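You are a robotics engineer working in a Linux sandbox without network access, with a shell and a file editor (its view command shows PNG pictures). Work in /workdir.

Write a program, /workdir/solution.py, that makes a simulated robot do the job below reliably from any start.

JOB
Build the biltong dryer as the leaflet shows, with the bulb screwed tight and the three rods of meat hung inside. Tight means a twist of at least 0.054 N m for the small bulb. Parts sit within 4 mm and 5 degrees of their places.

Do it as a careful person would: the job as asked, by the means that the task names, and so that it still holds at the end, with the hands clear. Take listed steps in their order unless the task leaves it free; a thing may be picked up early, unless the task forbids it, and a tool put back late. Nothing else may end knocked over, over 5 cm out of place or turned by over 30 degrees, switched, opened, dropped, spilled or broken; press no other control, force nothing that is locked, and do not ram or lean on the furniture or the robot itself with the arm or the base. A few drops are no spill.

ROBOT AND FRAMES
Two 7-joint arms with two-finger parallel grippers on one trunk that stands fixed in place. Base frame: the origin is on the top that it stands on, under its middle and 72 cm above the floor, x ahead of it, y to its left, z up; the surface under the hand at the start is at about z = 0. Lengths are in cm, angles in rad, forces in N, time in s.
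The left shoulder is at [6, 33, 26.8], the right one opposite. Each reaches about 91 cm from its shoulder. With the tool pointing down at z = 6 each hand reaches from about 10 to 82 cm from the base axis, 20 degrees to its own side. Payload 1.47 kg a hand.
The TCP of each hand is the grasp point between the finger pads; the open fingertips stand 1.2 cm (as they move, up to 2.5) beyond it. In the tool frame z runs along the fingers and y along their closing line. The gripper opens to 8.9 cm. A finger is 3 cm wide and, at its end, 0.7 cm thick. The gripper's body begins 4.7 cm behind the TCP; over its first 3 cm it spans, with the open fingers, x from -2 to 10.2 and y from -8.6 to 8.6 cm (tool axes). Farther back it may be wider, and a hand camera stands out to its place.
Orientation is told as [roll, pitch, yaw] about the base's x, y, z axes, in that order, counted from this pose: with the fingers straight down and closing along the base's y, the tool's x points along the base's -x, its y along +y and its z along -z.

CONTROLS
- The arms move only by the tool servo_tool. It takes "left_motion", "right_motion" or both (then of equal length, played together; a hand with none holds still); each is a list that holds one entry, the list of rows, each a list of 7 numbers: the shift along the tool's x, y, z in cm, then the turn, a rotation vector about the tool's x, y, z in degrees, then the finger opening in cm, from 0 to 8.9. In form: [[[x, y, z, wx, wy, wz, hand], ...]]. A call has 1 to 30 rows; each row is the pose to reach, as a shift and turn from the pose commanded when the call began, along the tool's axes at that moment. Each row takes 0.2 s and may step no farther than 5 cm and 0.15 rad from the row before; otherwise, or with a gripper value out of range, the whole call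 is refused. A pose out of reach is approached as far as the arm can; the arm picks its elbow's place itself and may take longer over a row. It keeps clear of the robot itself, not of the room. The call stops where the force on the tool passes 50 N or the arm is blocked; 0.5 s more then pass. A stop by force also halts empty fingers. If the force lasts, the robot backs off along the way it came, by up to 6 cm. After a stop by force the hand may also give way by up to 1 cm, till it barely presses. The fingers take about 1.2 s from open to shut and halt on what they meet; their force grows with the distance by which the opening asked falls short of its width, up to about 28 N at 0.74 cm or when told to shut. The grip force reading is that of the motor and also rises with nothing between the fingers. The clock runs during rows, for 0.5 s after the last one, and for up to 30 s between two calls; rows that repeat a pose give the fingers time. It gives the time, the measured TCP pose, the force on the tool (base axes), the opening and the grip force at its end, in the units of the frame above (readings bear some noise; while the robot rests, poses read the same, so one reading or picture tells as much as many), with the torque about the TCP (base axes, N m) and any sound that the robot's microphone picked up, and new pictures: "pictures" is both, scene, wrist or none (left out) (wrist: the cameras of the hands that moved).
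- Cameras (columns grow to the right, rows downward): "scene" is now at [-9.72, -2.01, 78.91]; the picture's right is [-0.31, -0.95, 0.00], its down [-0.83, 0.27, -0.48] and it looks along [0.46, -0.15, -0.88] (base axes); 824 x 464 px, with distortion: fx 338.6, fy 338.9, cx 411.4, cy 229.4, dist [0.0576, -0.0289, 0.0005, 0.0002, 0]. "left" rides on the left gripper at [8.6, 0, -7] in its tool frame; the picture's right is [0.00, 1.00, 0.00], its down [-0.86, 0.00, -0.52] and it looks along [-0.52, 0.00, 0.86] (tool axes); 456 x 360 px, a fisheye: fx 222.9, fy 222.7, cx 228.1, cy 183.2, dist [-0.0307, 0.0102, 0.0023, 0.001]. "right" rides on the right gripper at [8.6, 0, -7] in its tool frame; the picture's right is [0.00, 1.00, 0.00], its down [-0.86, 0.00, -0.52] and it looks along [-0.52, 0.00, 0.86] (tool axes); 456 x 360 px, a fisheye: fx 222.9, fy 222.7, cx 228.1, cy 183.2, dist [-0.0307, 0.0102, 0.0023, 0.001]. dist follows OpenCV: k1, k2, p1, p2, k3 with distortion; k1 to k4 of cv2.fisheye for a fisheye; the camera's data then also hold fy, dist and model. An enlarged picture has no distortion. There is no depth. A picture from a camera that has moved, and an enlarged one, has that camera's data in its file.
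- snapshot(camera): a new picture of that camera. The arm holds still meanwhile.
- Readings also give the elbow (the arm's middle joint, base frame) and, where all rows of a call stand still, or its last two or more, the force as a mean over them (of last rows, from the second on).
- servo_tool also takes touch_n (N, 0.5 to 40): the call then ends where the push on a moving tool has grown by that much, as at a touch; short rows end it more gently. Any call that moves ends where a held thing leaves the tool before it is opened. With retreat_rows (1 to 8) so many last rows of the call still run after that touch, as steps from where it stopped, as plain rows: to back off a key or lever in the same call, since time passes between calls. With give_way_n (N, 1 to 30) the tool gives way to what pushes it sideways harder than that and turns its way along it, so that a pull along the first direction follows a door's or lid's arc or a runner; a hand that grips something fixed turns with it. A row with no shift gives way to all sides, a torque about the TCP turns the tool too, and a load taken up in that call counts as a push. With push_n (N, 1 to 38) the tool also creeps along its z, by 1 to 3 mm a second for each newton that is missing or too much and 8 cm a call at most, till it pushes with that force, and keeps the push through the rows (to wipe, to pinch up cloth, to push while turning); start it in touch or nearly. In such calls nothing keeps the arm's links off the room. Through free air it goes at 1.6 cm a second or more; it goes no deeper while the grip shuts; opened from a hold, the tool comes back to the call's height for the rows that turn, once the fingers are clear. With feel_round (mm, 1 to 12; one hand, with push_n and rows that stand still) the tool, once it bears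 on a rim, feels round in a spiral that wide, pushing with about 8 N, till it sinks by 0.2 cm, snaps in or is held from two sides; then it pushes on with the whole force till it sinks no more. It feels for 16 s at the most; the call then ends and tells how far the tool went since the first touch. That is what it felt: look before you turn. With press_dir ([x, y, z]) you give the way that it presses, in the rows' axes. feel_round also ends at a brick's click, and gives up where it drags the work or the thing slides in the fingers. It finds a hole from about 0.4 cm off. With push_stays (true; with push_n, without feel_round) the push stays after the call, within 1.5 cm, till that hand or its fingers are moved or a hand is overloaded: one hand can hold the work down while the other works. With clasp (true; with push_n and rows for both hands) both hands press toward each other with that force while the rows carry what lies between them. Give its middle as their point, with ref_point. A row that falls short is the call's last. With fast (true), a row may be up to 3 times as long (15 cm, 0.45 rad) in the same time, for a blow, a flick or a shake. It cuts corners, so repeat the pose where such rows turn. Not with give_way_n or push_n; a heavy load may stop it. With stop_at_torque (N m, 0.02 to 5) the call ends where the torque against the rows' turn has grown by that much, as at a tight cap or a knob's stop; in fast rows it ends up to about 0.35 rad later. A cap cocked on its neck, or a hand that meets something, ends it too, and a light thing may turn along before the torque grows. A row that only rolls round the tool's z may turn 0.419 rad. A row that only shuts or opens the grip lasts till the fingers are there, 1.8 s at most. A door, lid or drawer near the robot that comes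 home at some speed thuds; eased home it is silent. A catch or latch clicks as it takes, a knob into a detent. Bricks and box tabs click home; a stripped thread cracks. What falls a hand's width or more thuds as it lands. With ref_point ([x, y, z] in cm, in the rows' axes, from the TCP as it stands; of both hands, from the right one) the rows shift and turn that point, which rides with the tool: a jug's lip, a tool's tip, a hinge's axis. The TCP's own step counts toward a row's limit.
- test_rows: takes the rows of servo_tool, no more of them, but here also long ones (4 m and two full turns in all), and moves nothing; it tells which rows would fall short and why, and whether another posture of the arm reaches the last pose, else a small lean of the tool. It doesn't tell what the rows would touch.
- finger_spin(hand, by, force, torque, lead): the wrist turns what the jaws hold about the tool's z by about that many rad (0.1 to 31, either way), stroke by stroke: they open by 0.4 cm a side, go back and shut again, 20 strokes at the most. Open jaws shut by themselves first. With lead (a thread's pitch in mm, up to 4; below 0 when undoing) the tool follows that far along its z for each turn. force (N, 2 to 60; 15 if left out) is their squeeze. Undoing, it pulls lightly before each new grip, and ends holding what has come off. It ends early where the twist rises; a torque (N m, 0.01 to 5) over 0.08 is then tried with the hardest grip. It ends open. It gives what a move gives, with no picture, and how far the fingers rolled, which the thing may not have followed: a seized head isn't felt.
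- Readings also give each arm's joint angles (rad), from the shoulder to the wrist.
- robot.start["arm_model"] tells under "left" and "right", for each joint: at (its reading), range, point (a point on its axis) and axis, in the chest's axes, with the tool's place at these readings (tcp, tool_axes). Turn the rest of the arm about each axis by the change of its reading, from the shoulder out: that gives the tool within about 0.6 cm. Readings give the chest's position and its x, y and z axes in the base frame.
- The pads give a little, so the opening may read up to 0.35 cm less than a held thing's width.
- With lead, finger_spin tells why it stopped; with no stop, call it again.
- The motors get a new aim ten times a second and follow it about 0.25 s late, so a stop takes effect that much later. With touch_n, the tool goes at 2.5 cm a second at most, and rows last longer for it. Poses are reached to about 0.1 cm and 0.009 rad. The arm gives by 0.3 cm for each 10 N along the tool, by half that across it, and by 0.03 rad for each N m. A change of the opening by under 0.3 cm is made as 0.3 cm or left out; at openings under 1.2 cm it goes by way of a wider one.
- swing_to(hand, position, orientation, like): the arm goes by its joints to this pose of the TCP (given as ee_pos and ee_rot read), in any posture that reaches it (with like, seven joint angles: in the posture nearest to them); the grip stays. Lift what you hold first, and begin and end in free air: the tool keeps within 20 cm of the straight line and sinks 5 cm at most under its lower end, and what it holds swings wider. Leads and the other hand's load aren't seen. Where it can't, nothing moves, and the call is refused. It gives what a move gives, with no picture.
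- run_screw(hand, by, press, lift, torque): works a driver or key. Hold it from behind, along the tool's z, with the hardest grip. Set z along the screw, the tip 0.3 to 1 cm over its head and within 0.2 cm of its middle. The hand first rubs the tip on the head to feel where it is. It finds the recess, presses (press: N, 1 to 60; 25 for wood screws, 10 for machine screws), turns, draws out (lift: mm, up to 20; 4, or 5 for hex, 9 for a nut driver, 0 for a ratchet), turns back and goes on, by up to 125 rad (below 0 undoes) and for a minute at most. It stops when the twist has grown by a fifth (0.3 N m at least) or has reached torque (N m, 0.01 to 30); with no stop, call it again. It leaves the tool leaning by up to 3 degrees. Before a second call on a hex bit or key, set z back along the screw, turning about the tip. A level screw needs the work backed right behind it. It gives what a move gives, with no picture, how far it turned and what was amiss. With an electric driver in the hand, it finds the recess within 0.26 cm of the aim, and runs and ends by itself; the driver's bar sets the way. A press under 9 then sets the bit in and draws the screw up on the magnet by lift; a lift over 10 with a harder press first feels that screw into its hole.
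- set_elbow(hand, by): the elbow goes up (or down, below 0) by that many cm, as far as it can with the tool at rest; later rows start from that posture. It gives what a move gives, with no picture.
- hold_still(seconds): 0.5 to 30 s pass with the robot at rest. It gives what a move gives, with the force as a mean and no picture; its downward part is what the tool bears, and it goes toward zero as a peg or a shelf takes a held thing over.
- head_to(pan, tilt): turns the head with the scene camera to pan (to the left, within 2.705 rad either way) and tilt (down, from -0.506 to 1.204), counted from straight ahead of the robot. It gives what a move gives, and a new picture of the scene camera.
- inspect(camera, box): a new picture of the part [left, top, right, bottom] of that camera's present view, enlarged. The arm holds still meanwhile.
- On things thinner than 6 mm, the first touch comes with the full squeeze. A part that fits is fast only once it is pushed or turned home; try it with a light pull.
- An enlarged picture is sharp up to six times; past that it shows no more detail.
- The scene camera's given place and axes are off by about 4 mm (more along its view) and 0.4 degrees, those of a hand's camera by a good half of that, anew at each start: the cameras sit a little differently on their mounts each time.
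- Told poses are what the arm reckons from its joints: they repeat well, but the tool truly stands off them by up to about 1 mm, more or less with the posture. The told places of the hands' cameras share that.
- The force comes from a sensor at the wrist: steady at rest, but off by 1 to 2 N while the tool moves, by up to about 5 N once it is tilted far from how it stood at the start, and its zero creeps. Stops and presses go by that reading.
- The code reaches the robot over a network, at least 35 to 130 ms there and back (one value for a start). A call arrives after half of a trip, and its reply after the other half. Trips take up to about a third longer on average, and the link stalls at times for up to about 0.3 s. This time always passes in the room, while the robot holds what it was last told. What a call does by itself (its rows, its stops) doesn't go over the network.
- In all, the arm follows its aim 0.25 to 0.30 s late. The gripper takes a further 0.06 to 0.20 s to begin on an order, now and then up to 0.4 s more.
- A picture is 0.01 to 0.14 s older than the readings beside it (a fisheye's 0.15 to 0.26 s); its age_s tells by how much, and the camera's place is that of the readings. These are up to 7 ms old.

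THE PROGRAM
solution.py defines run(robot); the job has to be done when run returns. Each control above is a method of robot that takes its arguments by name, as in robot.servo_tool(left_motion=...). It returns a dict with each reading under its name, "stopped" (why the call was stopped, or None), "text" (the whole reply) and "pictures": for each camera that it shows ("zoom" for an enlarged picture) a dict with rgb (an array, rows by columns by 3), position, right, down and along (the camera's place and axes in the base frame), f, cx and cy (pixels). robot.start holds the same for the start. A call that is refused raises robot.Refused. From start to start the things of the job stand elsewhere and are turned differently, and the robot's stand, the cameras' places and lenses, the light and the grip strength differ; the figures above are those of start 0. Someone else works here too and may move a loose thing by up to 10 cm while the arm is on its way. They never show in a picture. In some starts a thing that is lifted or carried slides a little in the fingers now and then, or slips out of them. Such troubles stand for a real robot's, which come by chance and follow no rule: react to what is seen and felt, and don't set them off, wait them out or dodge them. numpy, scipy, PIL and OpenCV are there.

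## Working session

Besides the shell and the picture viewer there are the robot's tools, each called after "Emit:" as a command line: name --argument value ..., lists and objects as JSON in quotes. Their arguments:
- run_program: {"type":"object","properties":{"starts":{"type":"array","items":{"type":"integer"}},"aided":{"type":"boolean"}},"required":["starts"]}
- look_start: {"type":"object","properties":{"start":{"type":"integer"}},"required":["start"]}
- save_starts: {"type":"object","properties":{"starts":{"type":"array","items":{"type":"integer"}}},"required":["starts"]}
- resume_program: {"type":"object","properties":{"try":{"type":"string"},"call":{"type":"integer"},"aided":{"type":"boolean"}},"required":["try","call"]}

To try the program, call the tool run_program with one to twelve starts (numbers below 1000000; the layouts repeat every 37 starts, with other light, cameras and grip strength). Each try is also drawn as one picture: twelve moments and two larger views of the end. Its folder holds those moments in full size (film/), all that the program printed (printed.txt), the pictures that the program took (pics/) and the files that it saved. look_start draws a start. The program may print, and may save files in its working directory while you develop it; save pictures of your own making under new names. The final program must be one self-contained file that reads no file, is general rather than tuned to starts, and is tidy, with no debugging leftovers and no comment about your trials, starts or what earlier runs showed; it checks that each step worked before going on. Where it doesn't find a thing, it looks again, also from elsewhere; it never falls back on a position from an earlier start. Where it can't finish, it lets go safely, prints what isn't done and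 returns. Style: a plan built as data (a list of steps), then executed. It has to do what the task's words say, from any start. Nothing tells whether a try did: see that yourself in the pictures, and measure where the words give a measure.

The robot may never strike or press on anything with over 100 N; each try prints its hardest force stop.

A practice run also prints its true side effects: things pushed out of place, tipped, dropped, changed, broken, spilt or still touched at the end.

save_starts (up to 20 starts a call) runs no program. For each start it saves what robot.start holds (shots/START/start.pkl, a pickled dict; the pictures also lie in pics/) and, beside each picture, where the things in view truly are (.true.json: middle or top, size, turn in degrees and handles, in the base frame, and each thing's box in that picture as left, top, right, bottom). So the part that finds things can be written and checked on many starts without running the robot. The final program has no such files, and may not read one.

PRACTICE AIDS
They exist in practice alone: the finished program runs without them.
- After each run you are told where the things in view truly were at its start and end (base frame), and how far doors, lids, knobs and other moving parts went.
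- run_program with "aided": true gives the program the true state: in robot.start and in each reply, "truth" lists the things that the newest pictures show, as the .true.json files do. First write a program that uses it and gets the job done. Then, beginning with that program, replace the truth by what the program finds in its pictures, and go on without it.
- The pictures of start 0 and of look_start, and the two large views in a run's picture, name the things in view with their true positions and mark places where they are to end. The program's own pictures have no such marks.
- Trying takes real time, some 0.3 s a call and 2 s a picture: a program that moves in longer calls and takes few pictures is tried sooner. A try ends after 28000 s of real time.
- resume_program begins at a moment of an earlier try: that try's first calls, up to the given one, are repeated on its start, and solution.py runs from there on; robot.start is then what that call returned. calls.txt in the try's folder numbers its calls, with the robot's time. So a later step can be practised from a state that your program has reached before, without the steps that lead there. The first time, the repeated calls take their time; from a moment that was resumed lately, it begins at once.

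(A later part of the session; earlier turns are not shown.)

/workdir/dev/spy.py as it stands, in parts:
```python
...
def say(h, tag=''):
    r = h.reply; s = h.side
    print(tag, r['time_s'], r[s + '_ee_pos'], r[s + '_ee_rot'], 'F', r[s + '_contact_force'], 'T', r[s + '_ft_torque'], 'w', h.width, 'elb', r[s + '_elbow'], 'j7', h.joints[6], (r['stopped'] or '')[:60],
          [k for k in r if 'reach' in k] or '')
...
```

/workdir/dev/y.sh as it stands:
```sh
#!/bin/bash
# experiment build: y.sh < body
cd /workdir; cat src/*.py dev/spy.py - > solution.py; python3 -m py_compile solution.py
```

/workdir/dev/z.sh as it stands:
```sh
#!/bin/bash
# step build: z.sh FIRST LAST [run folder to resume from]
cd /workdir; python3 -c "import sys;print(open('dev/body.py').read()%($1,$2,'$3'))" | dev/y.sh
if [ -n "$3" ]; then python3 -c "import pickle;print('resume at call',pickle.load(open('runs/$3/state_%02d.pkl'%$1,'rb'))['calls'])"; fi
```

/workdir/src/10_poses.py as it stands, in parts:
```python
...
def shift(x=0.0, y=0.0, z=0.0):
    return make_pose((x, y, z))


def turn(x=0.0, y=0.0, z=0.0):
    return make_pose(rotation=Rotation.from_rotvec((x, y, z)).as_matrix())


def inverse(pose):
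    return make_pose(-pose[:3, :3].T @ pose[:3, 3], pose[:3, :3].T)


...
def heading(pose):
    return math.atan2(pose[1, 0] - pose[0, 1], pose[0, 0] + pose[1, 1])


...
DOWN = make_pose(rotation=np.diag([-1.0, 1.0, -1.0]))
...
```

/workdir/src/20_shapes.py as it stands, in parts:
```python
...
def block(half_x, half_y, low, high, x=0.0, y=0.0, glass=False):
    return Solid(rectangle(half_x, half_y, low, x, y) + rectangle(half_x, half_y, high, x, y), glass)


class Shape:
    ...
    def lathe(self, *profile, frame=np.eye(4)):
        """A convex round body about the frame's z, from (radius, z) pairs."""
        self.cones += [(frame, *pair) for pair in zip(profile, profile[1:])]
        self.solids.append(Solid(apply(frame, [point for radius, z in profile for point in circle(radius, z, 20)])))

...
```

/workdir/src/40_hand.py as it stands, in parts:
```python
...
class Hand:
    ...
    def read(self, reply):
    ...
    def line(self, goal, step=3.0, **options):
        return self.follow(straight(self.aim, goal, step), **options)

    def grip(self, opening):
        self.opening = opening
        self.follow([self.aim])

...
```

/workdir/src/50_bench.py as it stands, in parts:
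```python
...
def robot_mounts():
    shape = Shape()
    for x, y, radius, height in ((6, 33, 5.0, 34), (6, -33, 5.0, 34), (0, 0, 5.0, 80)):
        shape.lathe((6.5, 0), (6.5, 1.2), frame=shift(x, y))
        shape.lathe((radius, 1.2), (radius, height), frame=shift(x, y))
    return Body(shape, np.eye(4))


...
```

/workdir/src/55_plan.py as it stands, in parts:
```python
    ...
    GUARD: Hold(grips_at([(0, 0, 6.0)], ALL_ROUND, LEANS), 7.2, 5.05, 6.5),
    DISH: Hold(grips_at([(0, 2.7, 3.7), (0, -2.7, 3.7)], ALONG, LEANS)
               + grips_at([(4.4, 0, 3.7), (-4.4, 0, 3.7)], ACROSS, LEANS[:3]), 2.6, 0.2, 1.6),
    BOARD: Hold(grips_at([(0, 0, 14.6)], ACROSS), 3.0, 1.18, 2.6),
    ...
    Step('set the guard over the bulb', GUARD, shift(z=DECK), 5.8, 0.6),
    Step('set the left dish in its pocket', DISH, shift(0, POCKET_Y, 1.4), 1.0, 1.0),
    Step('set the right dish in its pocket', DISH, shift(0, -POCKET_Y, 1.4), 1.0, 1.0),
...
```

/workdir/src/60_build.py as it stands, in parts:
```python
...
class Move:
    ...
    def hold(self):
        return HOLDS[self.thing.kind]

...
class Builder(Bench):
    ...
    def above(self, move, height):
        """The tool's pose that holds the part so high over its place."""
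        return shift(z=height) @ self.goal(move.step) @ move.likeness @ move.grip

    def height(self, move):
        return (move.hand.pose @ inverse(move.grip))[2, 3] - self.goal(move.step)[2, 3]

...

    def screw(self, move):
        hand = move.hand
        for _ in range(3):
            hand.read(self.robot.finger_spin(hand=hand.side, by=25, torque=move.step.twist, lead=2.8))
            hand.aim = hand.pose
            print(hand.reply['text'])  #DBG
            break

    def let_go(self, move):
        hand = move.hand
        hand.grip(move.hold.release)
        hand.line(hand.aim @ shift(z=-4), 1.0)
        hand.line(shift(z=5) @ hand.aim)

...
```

View /workdir/pics/a.png

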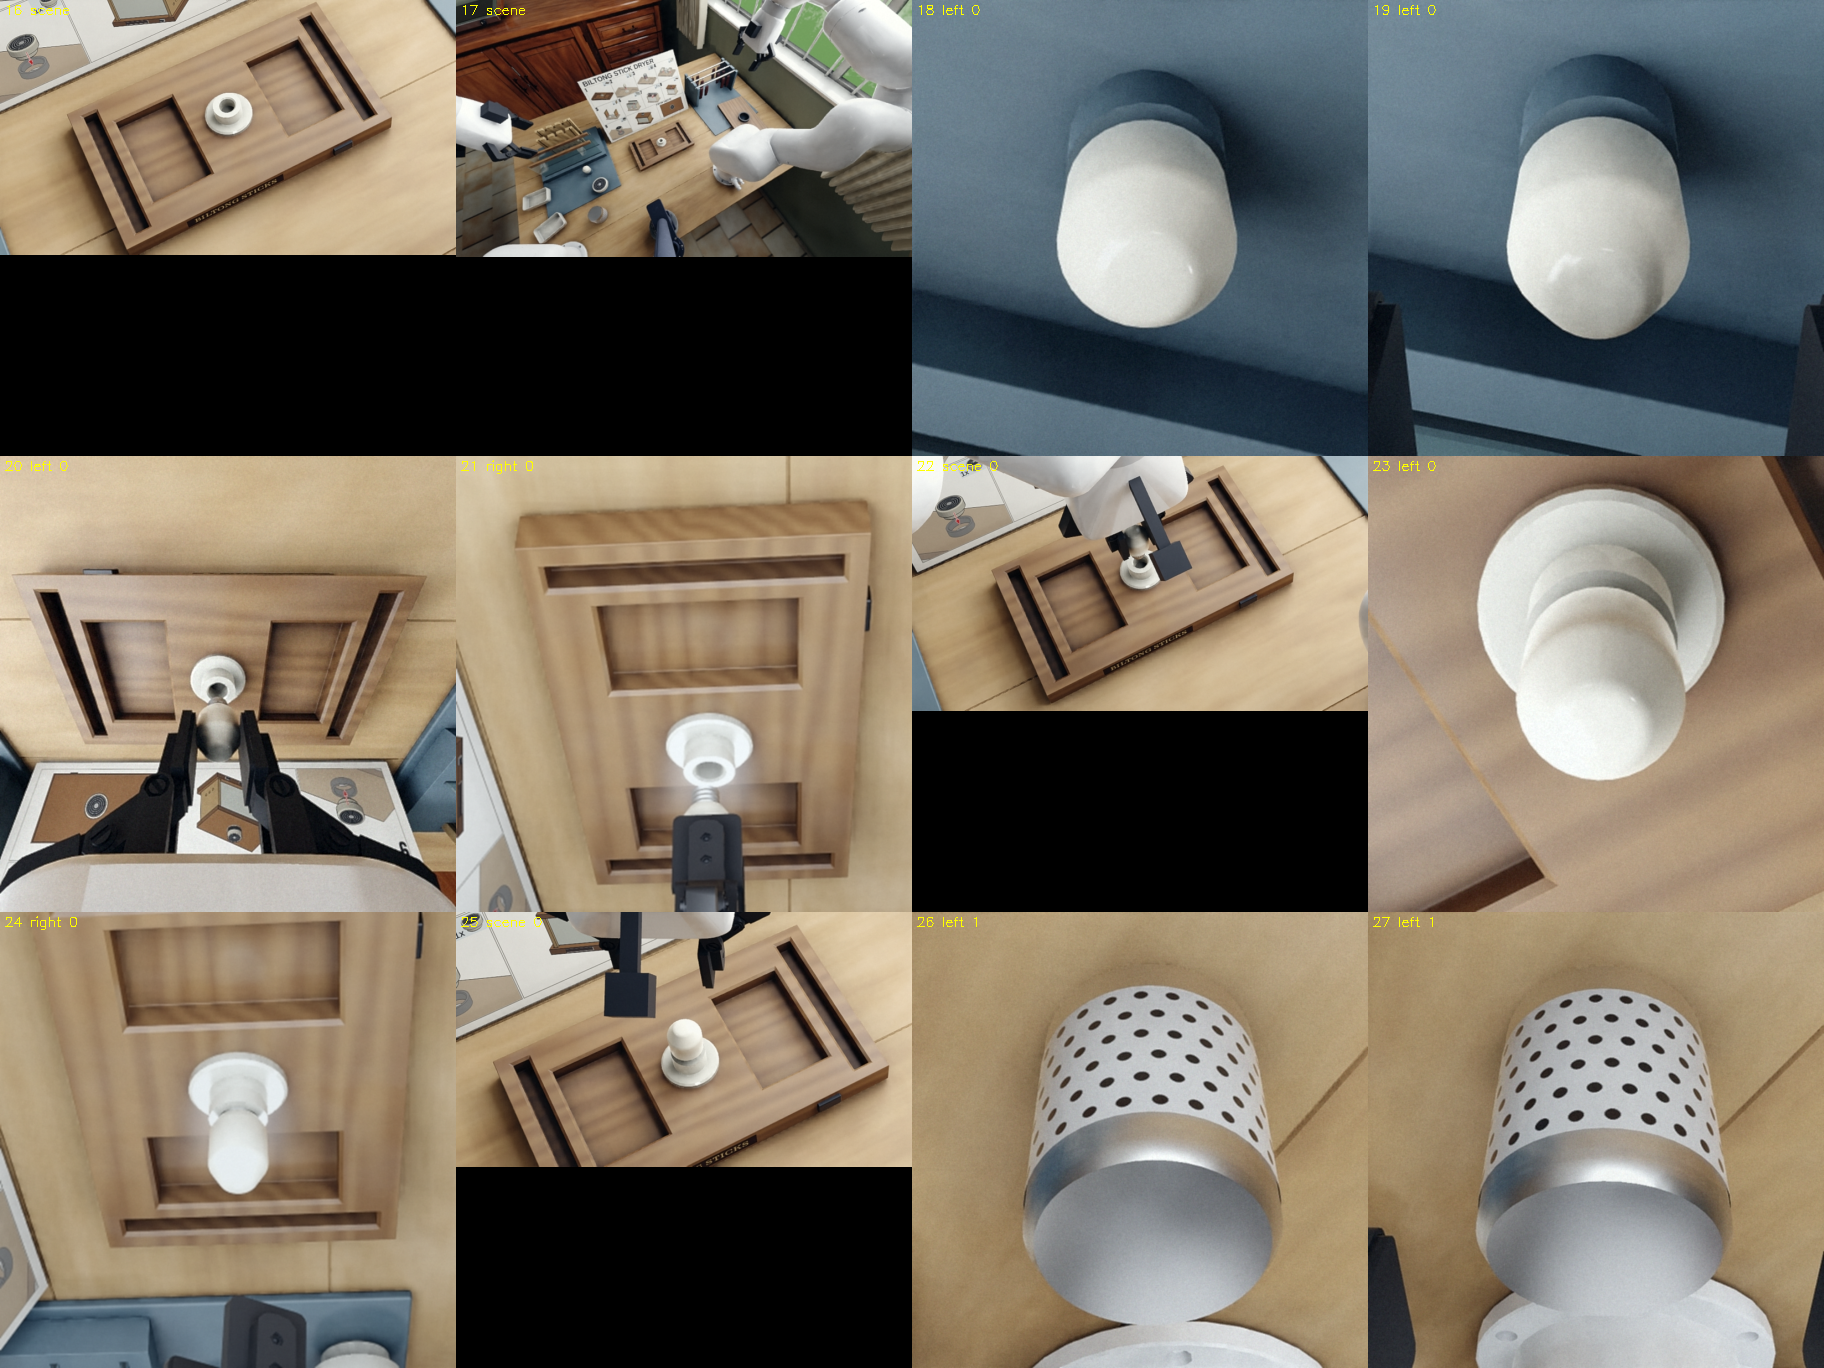

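```bash
cd /workdir && grep -n -A32 "lowered to 0.71" runs/015_start0/printed.txt | tail -12; sed -n 55,70p runs/015_start0/calls.txt; ls runs/015_start0 | head -8; ls runs/015_start0 | tail -8
```

```text
81-chest axes: [[1.0, 0.0, 0.0], [0.0, 1.0, 0.0], [0.0, 0.0, 1.0]]
82-head pan, tilt: [-0.499, 1.0]
83-fingers rolled: 16.232
84-strokes: 6
85-   examine bulb 0.62 (31.18 -13.53 3.10 y-14.8 t0.0) -> (31.23 -13.39 3.09 y-14.8 t1.0)
86-   placed [ 0.02   0.141 -0.011 -0.001 -0.017  0.   ]
87-== step 1 set the guard over the bulb calls 68 cpu 59
88-  take left (14.87 19.39 5.57 y119.9 t14.8) put (31.18 -13.52 8.40 y120.1 t14.9)
89-   examine guard 0.80 (14.82 19.35 -0.43 y0.0 t0.6) -> (14.95 19.24 -0.22 y0.0 t0.3)
90-   examine guard 0.80 (14.95 19.24 -0.22 y0.0 t0.3) -> (14.98 19.34 -0.19 y0.0 t0.2)
91-   examine guard 0.64 (14.98 19.34 -0.19 y0.0 t0.2) -> (14.98 19.33 -0.18 y0.0 t0.2)
92-   gripped 219.4 [14.96, 19.33, 5.81] [0.004, -0.256, 2.096] F [0.1, -0.5, 1.3] T [0.04, 0.02, 0.0] w 5.08 elb [-9.51, 36.79, 51.9] j7 -0.408  
55 122.1 s servo_tool
56 127.4 s servo_tool
57 127.6 s inspect
58 127.7 s inspect
59 127.8 s inspect
60 129.7 s servo_tool
61 131.6 s servo_tool
62 199.3 s finger_spin
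63 200.3 s servo_tool
64 202.0 s servo_tool
65 203.0 s servo_tool
66 203.3 s inspect
67 203.5 s inspect
68 203.6 s inspect
69 205.0 s test_rows
70 205.1 s test_rows
calls.txt
film
film.png
pics
printed.txt
shot_001.pkl
shot_002.pkl
shot_003.pkl
shot_033.pkl
shot_034.pkl
shot_035.pkl
shot_036.pkl
solution.py
state_00.pkl
state_01.pkl
state_02.pkl
```

```bash
cd /workdir && python3 - <<'E'
p='/workdir/src/50_bench.py'; s=open(p).read()
s=s.replace('''    for x, y, radius, height in ((6, 33, 5.0, 34), (6, -33, 5.0, 34), (0, 0, 5.0, 80)):
        shape.lathe((6.5, 0), (6.5, 1.2), frame=shift(x, y))
        shape.lathe((radius, 1.2), (radius, height), frame=shift(x, y))
''','''    for x, y in ((6, 33), (6, -33), (0, 0)):
        shape.lathe((6.5, 0), (6.5, 1.2), frame=shift(x, y))
        shape.lathe((5.0, 1.2), (5.0, 34), frame=shift(x, y))
    shape.solids.append(block(5, 5, 34, 85, glass=True))
''')
open(p,'w').write(s)
p='/workdir/src/60_build.py'; s=open(p).read()
a=s.index("    def screw(self"); b=s.index("    def let_go(")
s=s[:a]+'''    def screw(self, move):
        hand = move.hand
        hand.grip(move.hold.release)
        move.grip = turn(z=heading(move.grip @ inverse(DOWN))) @ move.hold.grips[0][1]
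        hand.line(self.above(move, self.height(move)))
        for _ in range(3):
            say(hand, '   spin from')  #DBG
            hand.read(self.robot.finger_spin(hand=hand.side, by=25, torque=move.step.twist, lead=2.8))
            hand.aim = hand.pose
            print({k: v for k, v in hand.reply.items() if not k.startswith(('left_', 'right_', 'chest', 'text'))})  #DBG
        say(hand, '   spun')  #DBG

'''+s[b:]
open(p,'w').write(s)
E
dev/z.sh 0 6 015_start0
```

```text
resume at call 46
```

Emit:
resume_program --try "015_start0" --call 46

```text
start 0: the program ran to its end; ended at 362 s after 138 calls; force stops 0; side effects: none; picture: runs/016_start0/film.png
truly, at the start (base frame, cm): dryer base middle [31.0, -13.5, 2.2], turned -90.0 degrees; bulb guard middle [14.9, 19.5, 3.3], turned 173.0 degrees; drip dish middle [19.7, 35.7, 1.7], turned -165.0 degrees; end board middle [48.1, 23.0, 8.1], turned 180.0 degrees; window pane middle [39.5, 23.0, 7.4], turned -90.0 degrees; drip dish middle [32.5, 38.8, 1.8], turned 174.0 degrees; end board middle [52.7, 23.0, 8.1], turned 180.0 degrees; window pane middle [43.7, 23.0, 7.4], turned -90.0 degrees; rod of biltong middle [44.6, -51.1, 8.6], turned -88.0 degrees; rod of biltong middle [48.8, -51.0, 8.6], turned -88.0 degrees; rod of biltong middle [53.0, -50.8, 8.6], turned -88.0 degrees; dryer lid middle [23.8, -55.3, 2.3], turned -5.0 degrees; round fan middle [25.5, 16.0, 2.2], turned -90.0 degrees; small bulb middle [34.1, 19.0, 3.3], turned -90.0 degrees; biltong dryer leaflet middle [53.3, -14.1, 13.3], turned -89.0 degrees; panel rack middle [38.5, 23.0, 1.6], turned -90.0 degrees
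truly, at the end (base frame, cm): dryer base middle [31.0, -13.4, 2.2], turned -91.0 degrees; bulb guard middle [31.2, -13.4, 5.7], turned 173.0 degrees; drip dish middle [30.9, -20.3, 2.3], turned 89.0 degrees; end board middle [31.3, -1.9, 8.4], turned -91.0 degrees; window pane middle [39.5, 23.0, 7.4], turned -90.0 degrees; drip dish middle [31.3, -6.6, 2.3], turned 89.0 degrees; end board middle [31.0, -25.0, 8.4], turned 89.0 degrees; window pane middle [43.7, 23.0, 7.4], turned -90.0 degrees; rod of biltong middle [44.6, -51.1, 8.6], turned -88.0 degrees; rod of biltong middle [48.8, -51.0, 8.6], turned -88.0 degrees; rod of biltong middle [53.0, -50.8, 8.6], turned -88.0 degrees; dryer lid middle [23.8, -55.3, 2.3], turned -5.0 degrees; round fan middle [25.5, 16.0, 2.2], turned -90.0 degrees; small bulb middle [31.2, -13.4, 5.5], turned -102.0 degrees; biltong dryer leaflet middle [53.3, -14.1, 13.3], turned -89.0 degrees; rod stand middle [39.6, -51.3, 7.1], turned -88.0 degrees
7 -13.46 -0.01 y-0.8 t0.0) held 0.88 [ 0.017 -0.002  0.03  -0.002 -0.     0.002] ['0.94', '0.91', '0.85'] [] 38
   over mouth 320.9 [31.3, -1.93, 17.46] [0.0, 0.002, 3.131] F [0.0, 0.2, -0.3] T [-0.02, 0.01, 0.0] w 1.2 elb [8.2, 30.39, 56.42] j7 0.944  
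     err [-0.018 -0.025  0.059 -0.002  0.001 -0.001]
   stop 322.6 [31.34, -1.96, 16.71] [0.002, 0.002, 3.131] F [0.1, -0.2, -0.6] T [0.04, 0.02, -0.01] w 1.2 elb [8.39, 30.1, 56.3] j7 0.942 stopped in row 6 (left hand): the force on the tool changed  
   lowered to 1.09
   sight base 0.67 (31.19 -13.48 0.03 y-0.8 t0.1) held 0.93 [ 0.036 -0.001 -0.098  0.004  0.001 -0.003] ['0.97', '0.98', '0.75'] [] 41
   over mouth 326.1 [31.3, -1.95, 17.51] [0.0, 0.002, 3.122] F [0.4, 0.2, 0.3] T [-0.02, 0.04, -0.01] w 1.2 elb [8.21, 30.41, 56.4] j7 0.935  
     err [ 0.007 -0.015 -0.055  0.003  0.002  0.004]
   stop 328.8 [31.35, -2.04, 15.61] [0.0, 0.002, 3.122] F [-0.3, 0.2, 0.7] T [-0.05, -0.06, -0.01] w 1.2 elb [8.69, 29.53, 56.2] j7 0.932 stopped in row 9 (left hand): the force on the tool changed  
   lowered to 0.06
   examine end board 0.94 (31.36 -1.98 1.02 y89.2 t0.1) -> (31.38 -2.02 1.04 y88.9 t0.1)
   placed [-0.043 -0.021  0.021 -0.     0.001 -0.005]
== step 5 stand the right end board in its slot calls 164 cpu 15
  take left (52.71 22.92 15.08 y-90.1 t0.1) put (31.01 -24.98 15.64 y179.2 t0.1)
   examine end board 0.87 (52.69 22.90 0.48 y-0.1 t0.1) -> (52.69 22.91 0.61 y-0.1 t0.2)
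   examine end board 0.87 (52.69 22.91 0.61 y-0.1 t0.2) -> (52.72 22.92 0.68 y-0.1 t0.2)
   examine end board 0.91 (52.72 22.92 0.68 y-0.1 t0.2) -> (52.71 22.93 0.68 y-0.1 t0.2)
   gripped 345.4 [52.65, 22.88, 15.28] [0.007, -0.007, -1.576] F [0.0, 0.7, 0.8] T [-0.15, 0.0, -0.01] w 1.2 elb [13.89, 30.01, 55.3] j7 1.73  
   sight base 0.73 (31.18 -13.49 0.04 y-0.9 t0.1) held 0.90 [ 0.064 -0.038  0.007  0.003  0.005  0.007] ['0.88', '0.94', '0.98'] [] 49
   over mouth 354.6 [30.85, -24.97, 17.56] [0.007, -0.002, 3.126] F [0.1, 0.6, -0.3] T [-0.07, 0.01, -0.01] w 1.2 elb [14.4, 14.01, 48.21] j7 1.154  
     err [-0.069 -0.058 -0.002 -0.004  0.002  0.007]
   stop 357.4 [30.88, -25.01, 15.64] [0.005, -0.001, 3.127] F [0.4, 0.7, 1.0] T [-0.05, 0.11, 0.08] w 1.2 elb [14.5, 13.72, 47.79] j7 1.155 stopped in row 9 (left hand): the force on the tool changed  
   lowered to -0.02
   examine end board 0.92 (31.00 -25.00 1.05 y-90.9 t0.1) -> (30.98 -25.09 1.13 y-90.9 t0.1)
   placed [ 0.09  -0.016  0.084 -0.    -0.001  0.   ]
== end calls 184
```

```bash
cd /workdir && head -62 runs/016_start0/printed.txt | cut -c1-300
```

```text
== step 0 screw in the bulb calls 46 cpu 1
  take left (34.09 18.93 6.05 y14.9 t0.1) put (31.24 -13.57 8.55 y0.0 t0.1)
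   examine bulb 0.59 (34.09 18.92 0.60 y-0.1 t0.1) -> (34.01 18.95 0.64 y-0.1 t0.3)
   examine bulb 0.64 (34.01 18.95 0.64 y-0.1 t0.3) -> (33.99 18.95 0.68 y-0.1 t0.4)
   examine bulb 0.70 (33.99 18.95 0.68 y-0.1 t0.4) -> (34.00 18.96 0.70 y-0.1 t0.8)
   gripped 92.1 [33.88, 18.92, 6.16] [0.006, -0.016, 0.262] F [0.0, 0.5, 0.6] T [-0.03, 0.02, 0.0] w 2.56 elb [17.61, 56.61, 40.79] j7 -1.524  
   sight base 0.87 (31.14 -13.53 -0.02 y0.1 t0.0) held 0.64 [ 0.005  0.005  0.153  0.001 -0.039  0.   ] ['0.84', '0.46', '0.12'] [] 3
   over mouth 99.3 [31.11, -13.52, 10.51] [-0.001, 0.044, -0.005] F [0.3, -0.1, 0.4] T [0.03, 0.05, 0.0] w 2.56 elb [10.4, 18.08, 52.2] j7 -2.239  
     err [ 0.05   0.011 -0.022  0.002  0.005  0.002]
   stop 101.4 [31.19, -13.56, 9.42] [-0.001, 0.044, -0.004] F [0.1, 0.2, 0.9] T [0.0, -0.02, 0.01] w 2.56 elb [10.6, 17.59, 51.92] j7 -2.246 stopped in row 7 (left hand): the force on the tool changed  
   lowered to 0.73
   spin from 103.7 [31.04, -13.51, 9.36] [-0.004, -0.007, -0.002] F [0.2, 0.3, 0.1] T [-0.02, 0.03, 0.0] w 4.52 elb [10.1, 18.01, 52.21] j7 -2.196  
{'stopped': None, 'time_s': 166.1, 'head pan, tilt': [-0.499, 1.0], 'fingers rolled': 16.406, 'strokes': 6, 'pictures': {}}
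   spin from 166.1 [31.19, -13.47, 8.55] [-0.007, -0.005, -0.707] F [0.1, 0.1, 0.6] T [0.01, 0.01, 0.0] w 3.84 elb [20.01, 22.91, 51.01] j7 -2.499  
{'stopped': 'the twist at the wrist rose to the torque asked for', 'time_s': 190.3, 'head pan, tilt': [-0.499, 1.0], 'fingers rolled': 2.007, 'strokes': 3, 'pictures': {}}
   spin from 190.3 [31.11, -13.45, 8.4] [-0.007, 0.007, 0.9] F [0.2, -0.1, 0.4] T [0.03, 0.02, -0.01] w 3.84 elb [17.49, 21.52, 51.69] j7 -0.99 the twist at the wrist rose to the torque asked for 
{'stopped': 'the twist at the wrist rose to the torque asked for', 'time_s': 202.5, 'head pan, tilt': [-0.499, 1.0], 'fingers rolled': 0.017, 'strokes': 2, 'pictures': {}}
   spun 202.5 [31.07, -13.5, 8.39] [-0.007, 0.007, 0.882] F [0.5, 0.1, 0.7] T [0.0, 0.08, 0.0] w 3.84 elb [17.58, 21.49, 51.69] j7 -1.007 the twist at the wrist rose to the torque asked for 
   examine bulb 0.63 (31.15 -13.53 3.08 y-15.2 t0.0) -> (31.18 -13.47 3.08 y-15.2 t0.6)
   placed [ 0.018  0.067 -0.007  0.007 -0.009 -0.   ]
== step 1 set the guard over the bulb calls 72 cpu 3
  take left (14.87 19.39 5.57 y119.9 t14.8) put (31.15 -13.53 8.38 y120.1 t14.9)
   examine guard 0.78 (14.82 19.35 -0.43 y0.0 t0.6) -> (14.91 19.25 -0.18 y0.0 t0.3)
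   examine guard 0.77 (14.91 19.25 -0.18 y0.0 t0.3) -> (14.98 19.33 -0.17 y0.0 t0.2)
   examine guard 0.64 (14.98 19.33 -0.17 y0.0 t0.2) -> (14.98 19.34 -0.17 y0.0 t0.1)
   gripped 219.7 [15.02, 19.27, 5.8] [-0.002, -0.255, 2.098] F [0.2, -0.5, 1.2] T [0.07, 0.02, -0.01] w 5.08 elb [-7.22, 38.29, 53.0] j7 -0.312  
   sight base 0.88 (31.15 -13.43 -0.01 y-0.8 t0.0) held 0.75 [-0.1   -0.046  0.029 -0.002 -0.004  0.001] ['0.85', '0.67', '0.73'] [] 11
   sight base 0.91 (31.17 -13.43 -0.02 y-0.8 t0.0) held 0.73 [-0.019  0.013  0.041 -0.003  0.003  0.001] ['0.79', '0.67', '0.71'] [] 14
   over mouth 231.2 [31.17, -13.63, 9.49] [-0.007, -0.258, 2.093] F [0.3, 0.0, 0.4] T [-0.01, 0.01, 0.0] w 5.08 elb [21.37, 18.8, 47.98] j7 0.248  
     err [ 0.049  0.068  0.02   0.001  0.    -0.001]
   lowered to -0.20
   examine guard 0.85 (31.17 -13.43 2.38 y-0.2 t0.0) -> (31.18 -13.45 2.30 y-0.2 t0.1)
   placed [ 0.005 -0.024 -0.082  0.002 -0.001  0.   ]
== step 2 set the left dish in its pocket calls 97 cpu 6
  take left (29.91 39.55 3.88 y-96.3 t5.5) put (31.31 -3.93 5.08 y179.2 t0.0)
   examine dish 0.81 (32.42 38.94 0.10 y83.7 t5.5) -> (32.54 38.71 0.52 y84.4 t5.4)
   examine dish 0.76 (32.54 38.71 0.52 y84.4 t5.4) -> (32.61 38.66 0.43 y84.5 t6.0)
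   examine dish 0.83 (32.61 38.66 0.43 y84.5 t6.0) -> (32.61 38.66 0.45 y84.3 t6.0)
   gripped 252.0 [29.92, 39.32, 4.06] [0.019, -0.103, -1.67] F [0.4, 0.2, 2.0] T [-0.02, 0.0, -0.01] w 0.28 elb [1.89, 32.0, 56.3] j7 0.99  
   sight base 0.77 (31.20 -13.46 -0.01 y-0.8 t0.1) held 0.73 [ 0.036 -0.011 -0.105  0.014 -0.    -0.002] ['0.71', '0.73', '0.86'] [] 22
   over mouth 261.4 [31.35, -4.0, 6.51] [0.012, 0.0, 3.122] F [0.2, 0.1, 0.3] T [0.03, 0.03, -0.01] w 0.28 elb [15.5, 26.41, 54.18] j7 1.112  
     err [ 0.055  0.035 -0.035  0.003 -0.001  0.003]
   stop 263.8 [31.38, -4.0, 4.93] [0.01, 0.0, 3.122] F [0.4, 0.2, 0.7] T [0.0, 0.06, -0.01] w 0.28 elb [16.48, 25.8, 53.7] j7 1.145 stopped in row 8 (left hand): the force on the tool changed  
   lowered to -0.06
   examine dish 0.74 (31.30 -6.66 1.38 y-0.8 t0.1) -> (31.46 -6.56 1.12 y-1.2 t1.2)
   placed [ 0.159  0.102 -0.258  0.022 -0.001 -0.006]
== step 3 set the right dish in its pocket calls 117 cpu 9
  take left (18.20 40.14 3.48 y-162.7 t14.5) put (35.49 -20.32 5.10 y89.2 t14.8)
   examine dish 0.62 (19.60 35.83 -0.05 y107.6 t2.2) -> (19.78 35.49 0.11 y107.4 t5.4)
   examine dish 0.79 (19.78 35.49 0.11 y107.4 t5.4) -> (19.85 35.63 0.33 y106.6 t6.7)
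   examine dish 0.79 (19.85 35.63 0.33 y106.6 t6.7) -> (20.00 35.71 0.44 y105.9 t7.2)
   gripped 281.8 [18.39, 39.98, 3.97] [0.047, -0.141, -2.878] F [-0.2, -0.1, 2.0] T [-0.06, 0.02, -0.08] w 0.32 elb [-20.6, 43.58, 34.91] j7 0.466  
   sight base 0.77 (31.13 -13.48 0.04 y-0.8 t0.0) held 0.59 [-0.172 -0.03   0.172  0.021 -0.007 -0.009] ['0.59', '0.81', '0.78'] [] 30
   over mouth 292.5 [35.36, -20.58, 6.87] [0.028, -0.257, 1.547] F [0.1, 0.1, 0.3] T [-0.05, -0.02, -0.01] w 0.28 elb [13.81, 8.1, 41.21] j7 -0.607  
     err [ 0.008  0.044 -0.1   -0.005 -0.005  0.   ]
   stop 294.9 [35.37, -20.57, 5.33] [0.028, -0.257, 1.547] F [-0.3, 0.5, 1.4] T [-0.02, -0.03, -0.01] w 0.28 elb [13.88, 7.9, 40.71] j7 -0.604 stopped in row 8 (left hand): the force on the tool changed  
   lowered to 0.08
   examine dish 0.71 (31.03 -20.28 1.45 y-0.8 t0.0) -> (30.91 -20.48 1.28 y-1.2 t0.3)
   placed [-0.125 -0.207 -0.171  0.006  0.001 -0.007]
== step 4 stand the left end board in its slot calls 138 cpu 11
  take left (48.11 22.93 15.08 y89.9 t0.1) put (31.29 -1.96 15.64 y179.2 t0.0)
   examine end board 0.87 (48.09 22.90 0.48 y-0.1 t0.1) -> (48.07 22.87 0.68 y-0.0 t0.3)
```

```bash
cd /workdir && python3 - <<'E'
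p='/workdir/src/55_plan.py'; s=open(p).read()
s=s.replace("POCKET_Y, 1.4), 1.0, 1.0","POCKET_Y, 1.0), 1.4, 1.4").replace(", 3.7), (0, -2.7, 3.7)",", 4.1), (0, -2.7, 4.1)").replace("(4.4, 0, 3.7), (-4.4, 0, 3.7)","(4.4, 0, 4.1), (-4.4, 0, 4.1)")
open(p,'w').write(s)
E
dev/z.sh 6 13 016_start0
```

```text
resume at call 184
```

Emit:
resume_program --try "016_start0" --call 184

```text
start 0: the program ran to its end; ended at 619 s after 165 calls; force stops 0; side effects: none; picture: runs/017_start0/film.png
truly, at the start (base frame, cm): dryer base middle [31.0, -13.5, 2.2], turned -90.0 degrees; bulb guard middle [14.9, 19.5, 3.3], turned 173.0 degrees; drip dish middle [19.7, 35.7, 1.7], turned -165.0 degrees; end board middle [48.1, 23.0, 8.1], turned 180.0 degrees; window pane middle [39.5, 23.0, 7.4], turned -90.0 degrees; drip dish middle [32.5, 38.8, 1.8], turned 174.0 degrees; end board middle [52.7, 23.0, 8.1], turned 180.0 degrees; window pane middle [43.7, 23.0, 7.4], turned -90.0 degrees; rod of biltong middle [44.6, -51.1, 8.6], turned -88.0 degrees; rod of biltong middle [48.8, -51.0, 8.6], turned -88.0 degrees; rod of biltong middle [53.0, -50.8, 8.6], turned -88.0 degrees; dryer lid middle [23.8, -55.3, 2.3], turned -5.0 degrees; round fan middle [25.5, 16.0, 2.2], turned -90.0 degrees; small bulb middle [34.1, 19.0, 3.3], turned -90.0 degrees; biltong dryer leaflet middle [53.3, -14.1, 13.3], turned -89.0 degrees; panel rack middle [38.5, 23.0, 1.6], turned -90.0 degrees
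truly, at the end (base frame, cm): dryer base middle [31.0, -13.4, 2.2], turned -91.0 degrees; bulb guard middle [31.2, -13.4, 5.7], turned 173.0 degrees; drip dish middle [30.9, -20.3, 2.3], turned 89.0 degrees; end board middle [31.4, -2.0, 8.4], turned -91.0 degrees; window pane middle [36.8, -13.5, 9.1], turned -91.0 degrees; drip dish middle [31.3, -6.6, 2.3], turned 89.0 degrees; end board middle [31.0, -25.0, 8.4], turned 89.0 degrees; window pane middle [25.7, -13.4, 9.1], turned -91.0 degrees; rod of biltong middle [31.3, -13.5, 10.2], turned -91.0 degrees; rod of biltong middle [34.4, -13.4, 10.2], turned -91.0 degrees; rod of biltong middle [28.1, -13.5, 10.2], turned -91.0 degrees; dryer lid middle [31.3, -13.6, 16.6], turned 89.0 degrees; round fan middle [31.3, -13.6, 18.3], turned -106.0 degrees; small bulb middle [31.2, -13.4, 5.5], turned -102.0 degrees; biltong dryer leaflet middle [53.3, -14.1, 13.3], turned -89.0 degrees; rod stand middle [39.6, -51.3, 7.1], turned -88.0 degrees
2 t0.7) put (31.28 -13.50 19.19 y-120.8 t0.0)
   examine lid 0.81 (23.80 -55.41 0.71 y85.2 t0.7) -> (23.80 -55.35 0.67 y85.4 t0.2)
   examine lid 0.80 (23.80 -55.35 0.67 y85.4 t0.2) -> (23.83 -55.38 0.74 y85.4 t0.2)
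   examine lid 0.82 (23.83 -55.38 0.74 y85.4 t0.2) -> (23.82 -55.37 0.71 y85.4 t0.1)
   gripped 566.6 [23.81, -55.39, 4.8] [0.002, 0.0, 2.536] F [0.5, -0.8, 0.2] T [0.11, 0.1, 0.04] w 5.52 elb [-12.22, -44.4, 47.39] j7 0.499  
   sight base 0.68 (31.21 -13.50 -0.01 y-0.8 t0.2) held 0.78 [-0.089  0.048 -0.053  0.001 -0.001  0.   ] ['0.71', '0.83', '0.90'] ['(31.46 -2.03 1.00 y89.1 t0.3)', '(31.33 -25.10 1.02 y-90.2 t0.1)'] 52
   over mouth 574.6 [31.36, -13.6, 20.35] [-0.003, 0.005, -2.098] F [0.6, -0.1, -2.5] T [0.01, 0.09, 0.0] w 5.52 elb [4.71, -45.71, 53.69] j7 -0.11  
     err [-0.103  0.04  -0.013  0.004  0.004 -0.001]
   stop 576.6 [31.34, -13.53, 19.37] [-0.002, 0.003, -2.103] F [0.1, -0.3, -2.7] T [0.07, 0.08, -0.04] w 5.52 elb [4.8, -45.28, 53.91] j7 -0.106 stopped in row 7 (right hand): the force on the tool changed 
   lowered to 0.23
   examine lid 0.81 (31.37 -13.59 15.09 y179.7 t0.0) -> (31.35 -13.59 15.08 y179.4 t0.1)
   placed [ 0.021 -0.    -0.012  0.001  0.002 -0.005]
== step 12 set the fan in the collar calls 326 cpu 20
  take left (25.32 15.94 4.07 y150.0 t8.9) put (31.35 -13.59 20.64 y134.2 t0.0)
   examine fan 0.61 (25.79 15.61 0.41 y0.0 t8.9) -> (25.48 15.84 0.34 y-0.1 t11.1)
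   examine fan 0.58 (25.48 15.84 0.34 y-0.1 t11.1) -> (25.43 15.86 0.45 y-0.1 t12.0)
   examine fan 0.63 (25.43 15.86 0.45 y-0.1 t12.0) -> (25.63 15.69 0.59 y-0.2 t15.5)
   gripped 604.0 [24.9, 16.35, 4.17] [0.065, 0.264, 2.627] F [-0.5, 0.8, 1.2] T [-0.08, -0.01, -0.01] w 5.55 elb [4.0, 41.49, 55.32] j7 0.831  
   sight base 0.81 (31.12 -13.54 -0.00 y-0.9 t0.2) held 0.73 [ 0.77   0.042 -0.066  0.008 -0.257  0.   ] ['0.87', '0.72', '0.62'] ['(31.29 -13.59 15.08 y179.4 t0.2)'] 60
   over mouth 611.7 [30.77, -13.03, 22.24] [0.009, 0.253, 2.342] F [0.0, 0.7, 0.2] T [-0.06, 0.0, -0.03] w 5.55 elb [8.11, 27.49, 56.01] j7 0.333  
     err [-0.026  0.024 -0.008  0.    -0.004 -0.002]
   stop 614.5 [30.84, -13.12, 20.43] [0.014, 0.257, 2.344] F [0.0, 0.7, 1.4] T [-0.07, 0.04, -0.03] w 5.55 elb [7.79, 26.7, 55.81] j7 0.305 stopped in row 9 (left hand): the force on the tool changed  
   lowered to 0.04
   examine fan 0.88 (31.28 -13.59 16.95 y-16.0 t0.0) -> (31.31 -13.66 16.90 y-16.0 t0.4)
   placed [ 0.043 -0.068 -0.049  0.007  0.001 -0.   ]
== end calls 349
```

```bash
cd /workdir && head -100 runs/017_start0/printed.txt | grep -v examine | cut -c1-260
```

```text
== step 6 slide the far pane down its grooves calls 184 cpu 1
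  take left (39.51 22.94 14.29 y89.9 t0.1) put (36.65 -13.61 16.24 y89.1 t0.0)
   gripped 373.9 [39.48, 22.88, 14.39] [0.002, 0.0, 1.574] F [0.2, 0.5, 0.7] T [-0.05, 0.02, -0.04] w 0.8 elb [3.81, 36.61, 56.29] j7 -1.175  
   sight base 0.73 (31.14 -13.49 0.01 y-0.9 t0.0) held 0.80 [-0.022 -0.006 -0.089 -0.004  0.     0.001] ['0.77', '0.84', '0.90'] ['(31.34 -2.07 1.08 y89.3 t0.4)', '(31.00 -25.06 1.08 y-90.9 t0.2)'] 3
   over mouth 381.2 [36.65, -13.53, 30.08] [-0.009, 0.003, 1.559] F [0.1, 0.4, -0.2] T [-0.02, 0.01, -0.01] w 0.8 elb [13.22, 22.38, 53.69] j7 -0.585  
     err [-0.058  0.001 -0.06   0.005  0.003 -0.004]
   stop 394.1 [36.67, -13.6, 16.15] [-0.005, 0.0, 1.555] F [-0.2, 1.7, 2.5] T [-0.22, 0.0, -0.03] w 0.8 elb [14.6, 20.69, 52.52] j7 -0.578 stopped in row 27 (left hand): the force on the tool changed 
   lowered to 0.03
   placed [-0.072 -0.287  0.017  0.001  0.009  0.001]
== step 7 slide the near pane down its grooves calls 205 cpu 3
  take left (43.71 22.93 14.28 y89.9 t0.1) put (25.66 -13.42 16.21 y89.1 t0.0)
   gripped 410.1 [43.72, 22.36, 14.26] [-0.003, 0.002, 1.571] F [0.1, 0.3, 0.7] T [-0.02, 0.03, -0.01] w 0.76 elb [7.41, 33.81, 56.49] j7 -1.255  
   sight base 0.72 (31.11 -13.49 -0.02 y-0.8 t0.1) held 0.75 [-0.59  -0.033 -0.154 -0.01  -0.002 -0.   ] ['0.78', '0.49', '0.96'] ['(31.32 -2.04 1.04 y89.3 t0.2)', '(30.99 -25.06 1.06 y-90.9 t0.1)'] 11
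   over mouth 418.0 [25.59, -14.01, 29.87] [-0.011, 0.002, 1.553] F [0.3, 0.4, -0.5] T [-0.05, 0.06, -0.02] w 0.76 elb [9.69, 25.82, 55.4] j7 -0.384  
     err [-0.02   0.032  0.055  0.001 -0.     0.002]
   stop 430.9 [25.6, -14.06, 15.97] [-0.012, 0.002, 1.555] F [0.1, -0.1, 1.1] T [-0.22, 0.04, -0.01] w 0.8 elb [11.19, 23.31, 54.51] j7 -0.361 stopped in row 27 (left hand): the force on the tool changed 
   lowered to -0.06
   placed [-0.061  0.067 -0.023  0.     0.01  -0.001]
== step 8 hang the middle rod in its notches calls 226 cpu 5
  take right (44.72 -51.19 14.98 y-87.6 t0.2) put (31.16 -13.51 16.58 y-90.9 t0.0)
   gripped 462.1 [44.7, -50.59, 14.99] [0.0, -0.007, -1.534] F [-0.4, 0.0, -0.3] T [0.03, 0.1, 0.01] w 0.8 elb [2.9, -57.69, 43.21] j7 -1.278  
   sight base 0.73 (31.21 -13.49 -0.03 y-0.9 t0.0) held 0.74 [-0.644 -0.001  0.016  0.     0.    -0.001] ['0.80', '0.74', '0.93'] ['(31.47 -2.03 1.00 y89.1 t0.2)', '(31.16 -25.09 0.96 y-90.7 t0.3)'] 19
   sight base 0.77 (31.21 -13.48 -0.02 y-0.8 t0.1) held 0.73 [ 0.033  0.007 -0.058 -0.001  0.004  0.001] ['0.70', '0.74', '0.89'] ['(31.47 -1.98 1.02 y89.2 t0.1)', '(31.13 -25.05 1.00 y-90.7 t0.3)'] 22
   over mouth 476.0 [31.24, -12.9, 18.44] [-0.004, -0.007, -1.581] F [0.7, -0.6, -1.5] T [0.1, 0.1, 0.01] w 0.8 elb [8.31, -47.01, 53.0] j7 -0.499  
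     err [ 0.004 -0.019 -0.004  0.003 -0.002 -0.006]
   stop 478.5 [31.28, -12.89, 16.62] [-0.003, -0.007, -1.583] F [0.1, -0.4, -0.2] T [0.06, 0.11, -0.07] w 0.8 elb [8.6, -46.4, 53.3] j7 -0.494 stopped in row 9 (right hand): the force on the tool changed 
   lowered to 0.09
   placed [ 0.041 -0.062  0.082  0.     0.    -0.   ]
== step 9 hang the far rod in its notches calls 256 cpu 9
  take right (48.47 -51.03 14.93 y-87.6 t14.4) put (34.01 -13.55 16.52 y-90.9 t14.3)
   gripped 494.6 [48.51, -51.08, 14.9] [0.245, -0.005, -1.532] F [0.3, 0.0, -0.4] T [0.05, 0.06, -0.03] w 0.8 elb [1.11, -57.51, 43.0] j7 -1.271  
   sight base 0.71 (31.23 -13.51 -0.05 y-0.8 t0.1) held 0.74 [-0.941 -0.004  0.048  0.    -0.005  0.002] ['0.63', '0.73', '0.92'] ['(31.47 -2.06 1.00 y89.4 t0.2)', '(31.16 -25.08 0.96 y-90.8 t0.2)'] 30
   sight base 0.74 (31.25 -13.51 -0.03 y-0.9 t0.1) held 0.73 [ 0.894  0.02  -0.088 -0.003  0.018 -0.008] ['0.74', '0.69', '0.95'] ['(31.47 -2.03 1.02 y89.1 t0.1)', '(31.15 -25.08 1.02 y-90.7 t0.3)'] 33
   over mouth 510.0 [33.97, -13.5, 18.37] [0.248, -0.01, -1.592] F [0.3, -0.6, -1.9] T [0.09, 0.01, 0.01] w 0.8 elb [5.71, -47.1, 53.0] j7 -0.365  
     err [ 0.021 -0.044  0.007 -0.001  0.002 -0.002]
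   stop 512.6 [34.0, -13.5, 16.53] [0.248, -0.005, -1.592] F [0.1, -0.2, -0.4] T [0.19, -0.05, -0.01] w 0.8 elb [5.79, -46.2, 53.5] j7 -0.353 stopped in row 9 (right hand): the force on the tool changed 
   lowered to 0.04
   placed [-0.035  0.161 -0.028  0.01  -0.     0.005]
== step 10 hang the near rod in its notches calls 281 cpu 13
  take right (53.56 -50.82 14.94 y-87.6 t14.3) put (28.52 -13.49 16.52 y-90.8 t14.3)
   gripped 529.6 [53.5, -50.72, 14.94] [-0.251, -0.005, -1.525] F [1.3, -0.4, -0.1] T [0.03, 0.17, -0.1] w 0.8 elb [17.92, -50.6, 47.58] j7 -1.494  
   sight base 0.70 (31.26 -13.47 -0.04 y-0.9 t0.1) held 0.79 [-0.122 -0.002 -0.037  0.     0.003 -0.   ] ['0.77', '0.76', '0.96'] ['(31.48 -1.99 1.00 y89.2 t0.1)', '(31.21 -25.07 0.98 y-90.8 t0.4)'] 41
   sight base 0.73 (31.25 -13.47 -0.01 y-0.9 t0.1) held 0.75 [ 0.061  0.004  0.009 -0.     0.002 -0.001] ['0.82', '0.56', '0.95'] ['(31.47 -1.95 1.02 y89.2 t0.2)', '(31.16 -25.04 1.01 y-90.8 t0.2)'] 44
   over mouth 544.8 [28.54, -13.41, 18.4] [-0.251, -0.002, -1.587] F [0.5, 0.0, -1.4] T [-0.01, 0.1, 0.0] w 0.8 elb [8.3, -44.89, 54.0] j7 -0.684  
     err [-0.008  0.025 -0.002  0.001  0.004  0.001]
   stop 547.4 [28.54, -13.35, 16.61] [-0.251, -0.004, -1.587] F [0.8, -0.4, 0.4] T [-0.05, 0.12, -0.02] w 0.8 elb [8.79, -44.31, 54.21] j7 -0.691 stopped in row 9 (right hand): the force on the tool changed 
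   lowered to 0.11
   placed [ 0.051  0.008 -0.028  0.002  0.     0.001]
== step 11 put on the lid calls 306 cpu 17
  take right (23.75 -55.40 4.81 y145.2 t0.7) put (31.28 -13.50 19.19 y-120.8 t0.0)
   gripped 566.6 [23.81, -55.39, 4.8] [0.002, 0.0, 2.536] F [0.5, -0.8, 0.2] T [0.11, 0.1, 0.04] w 5.52 elb [-12.22, -44.4, 47.39] j7 0.499  
   sight base 0.68 (31.21 -13.50 -0.01 y-0.8 t0.2) held 0.78 [-0.089  0.048 -0.053  0.001 -0.001  0.   ] ['0.71', '0.83', '0.90'] ['(31.46 -2.03 1.00 y89.1 t0.3)', '(31.33 -25.10 1.02 y-90.2 t0.1)'] 52
   over mouth 574.6 [31.36, -13.6, 20.35] [-0.003, 0.005, -2.098] F [0.6, -0.1, -2.5] T [0.01, 0.09, 0.0] w 5.52 elb [4.71, -45.71, 53.69] j7 -0.11  
     err [-0.103  0.04  -0.013  0.004  0.004 -0.001]
   stop 576.6 [31.34, -13.53, 19.37] [-0.002, 0.003, -2.103] F [0.1, -0.3, -2.7] T [0.07, 0.08, -0.04] w 5.52 elb [4.8, -45.28, 53.91] j7 -0.106 stopped in row 7 (right hand): the force on the tool changed 
   lowered to 0.23
   placed [ 0.021 -0.    -0.012  0.001  0.002 -0.005]
== step 12 set the fan in the collar calls 326 cpu 20
  take left (25.32 15.94 4.07 y150.0 t8.9) put (31.35 -13.59 20.64 y134.2 t0.0)
   gripped 604.0 [24.9, 16.35, 4.17] [0.065, 0.264, 2.627] F [-0.5, 0.8, 1.2] T [-0.08, -0.01, -0.01] w 5.55 elb [4.0, 41.49, 55.32] j7 0.831  
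   sight base 0.81 (31.12 -13.54 -0.00 y-0.9 t0.2) held 0.73 [ 0.77   0.042 -0.066  0.008 -0.257  0.   ] ['0.87', '0.72', '0.62'] ['(31.29 -13.59 15.08 y179.4 t0.2)'] 60
   over mouth 611.7 [30.77, -13.03, 22.24] [0.009, 0.253, 2.342] F [0.0, 0.7, 0.2] T [-0.06, 0.0, -0.03] w 5.55 elb [8.11, 27.49, 56.01] j7 0.333  
     err [-0.026  0.024 -0.008  0.    -0.004 -0.002]
   stop 614.5 [30.84, -13.12, 20.43] [0.014, 0.257, 2.344] F [0.0, 0.7, 1.4] T [-0.07, 0.04, -0.03] w 5.55 elb [7.79, 26.7, 55.81] j7 0.305 stopped in row 9 (left hand): the force on the tool changed  
   lowered to 0.04
   placed [ 0.043 -0.068 -0.049  0.007  0.001 -0.   ]
== end calls 349
```

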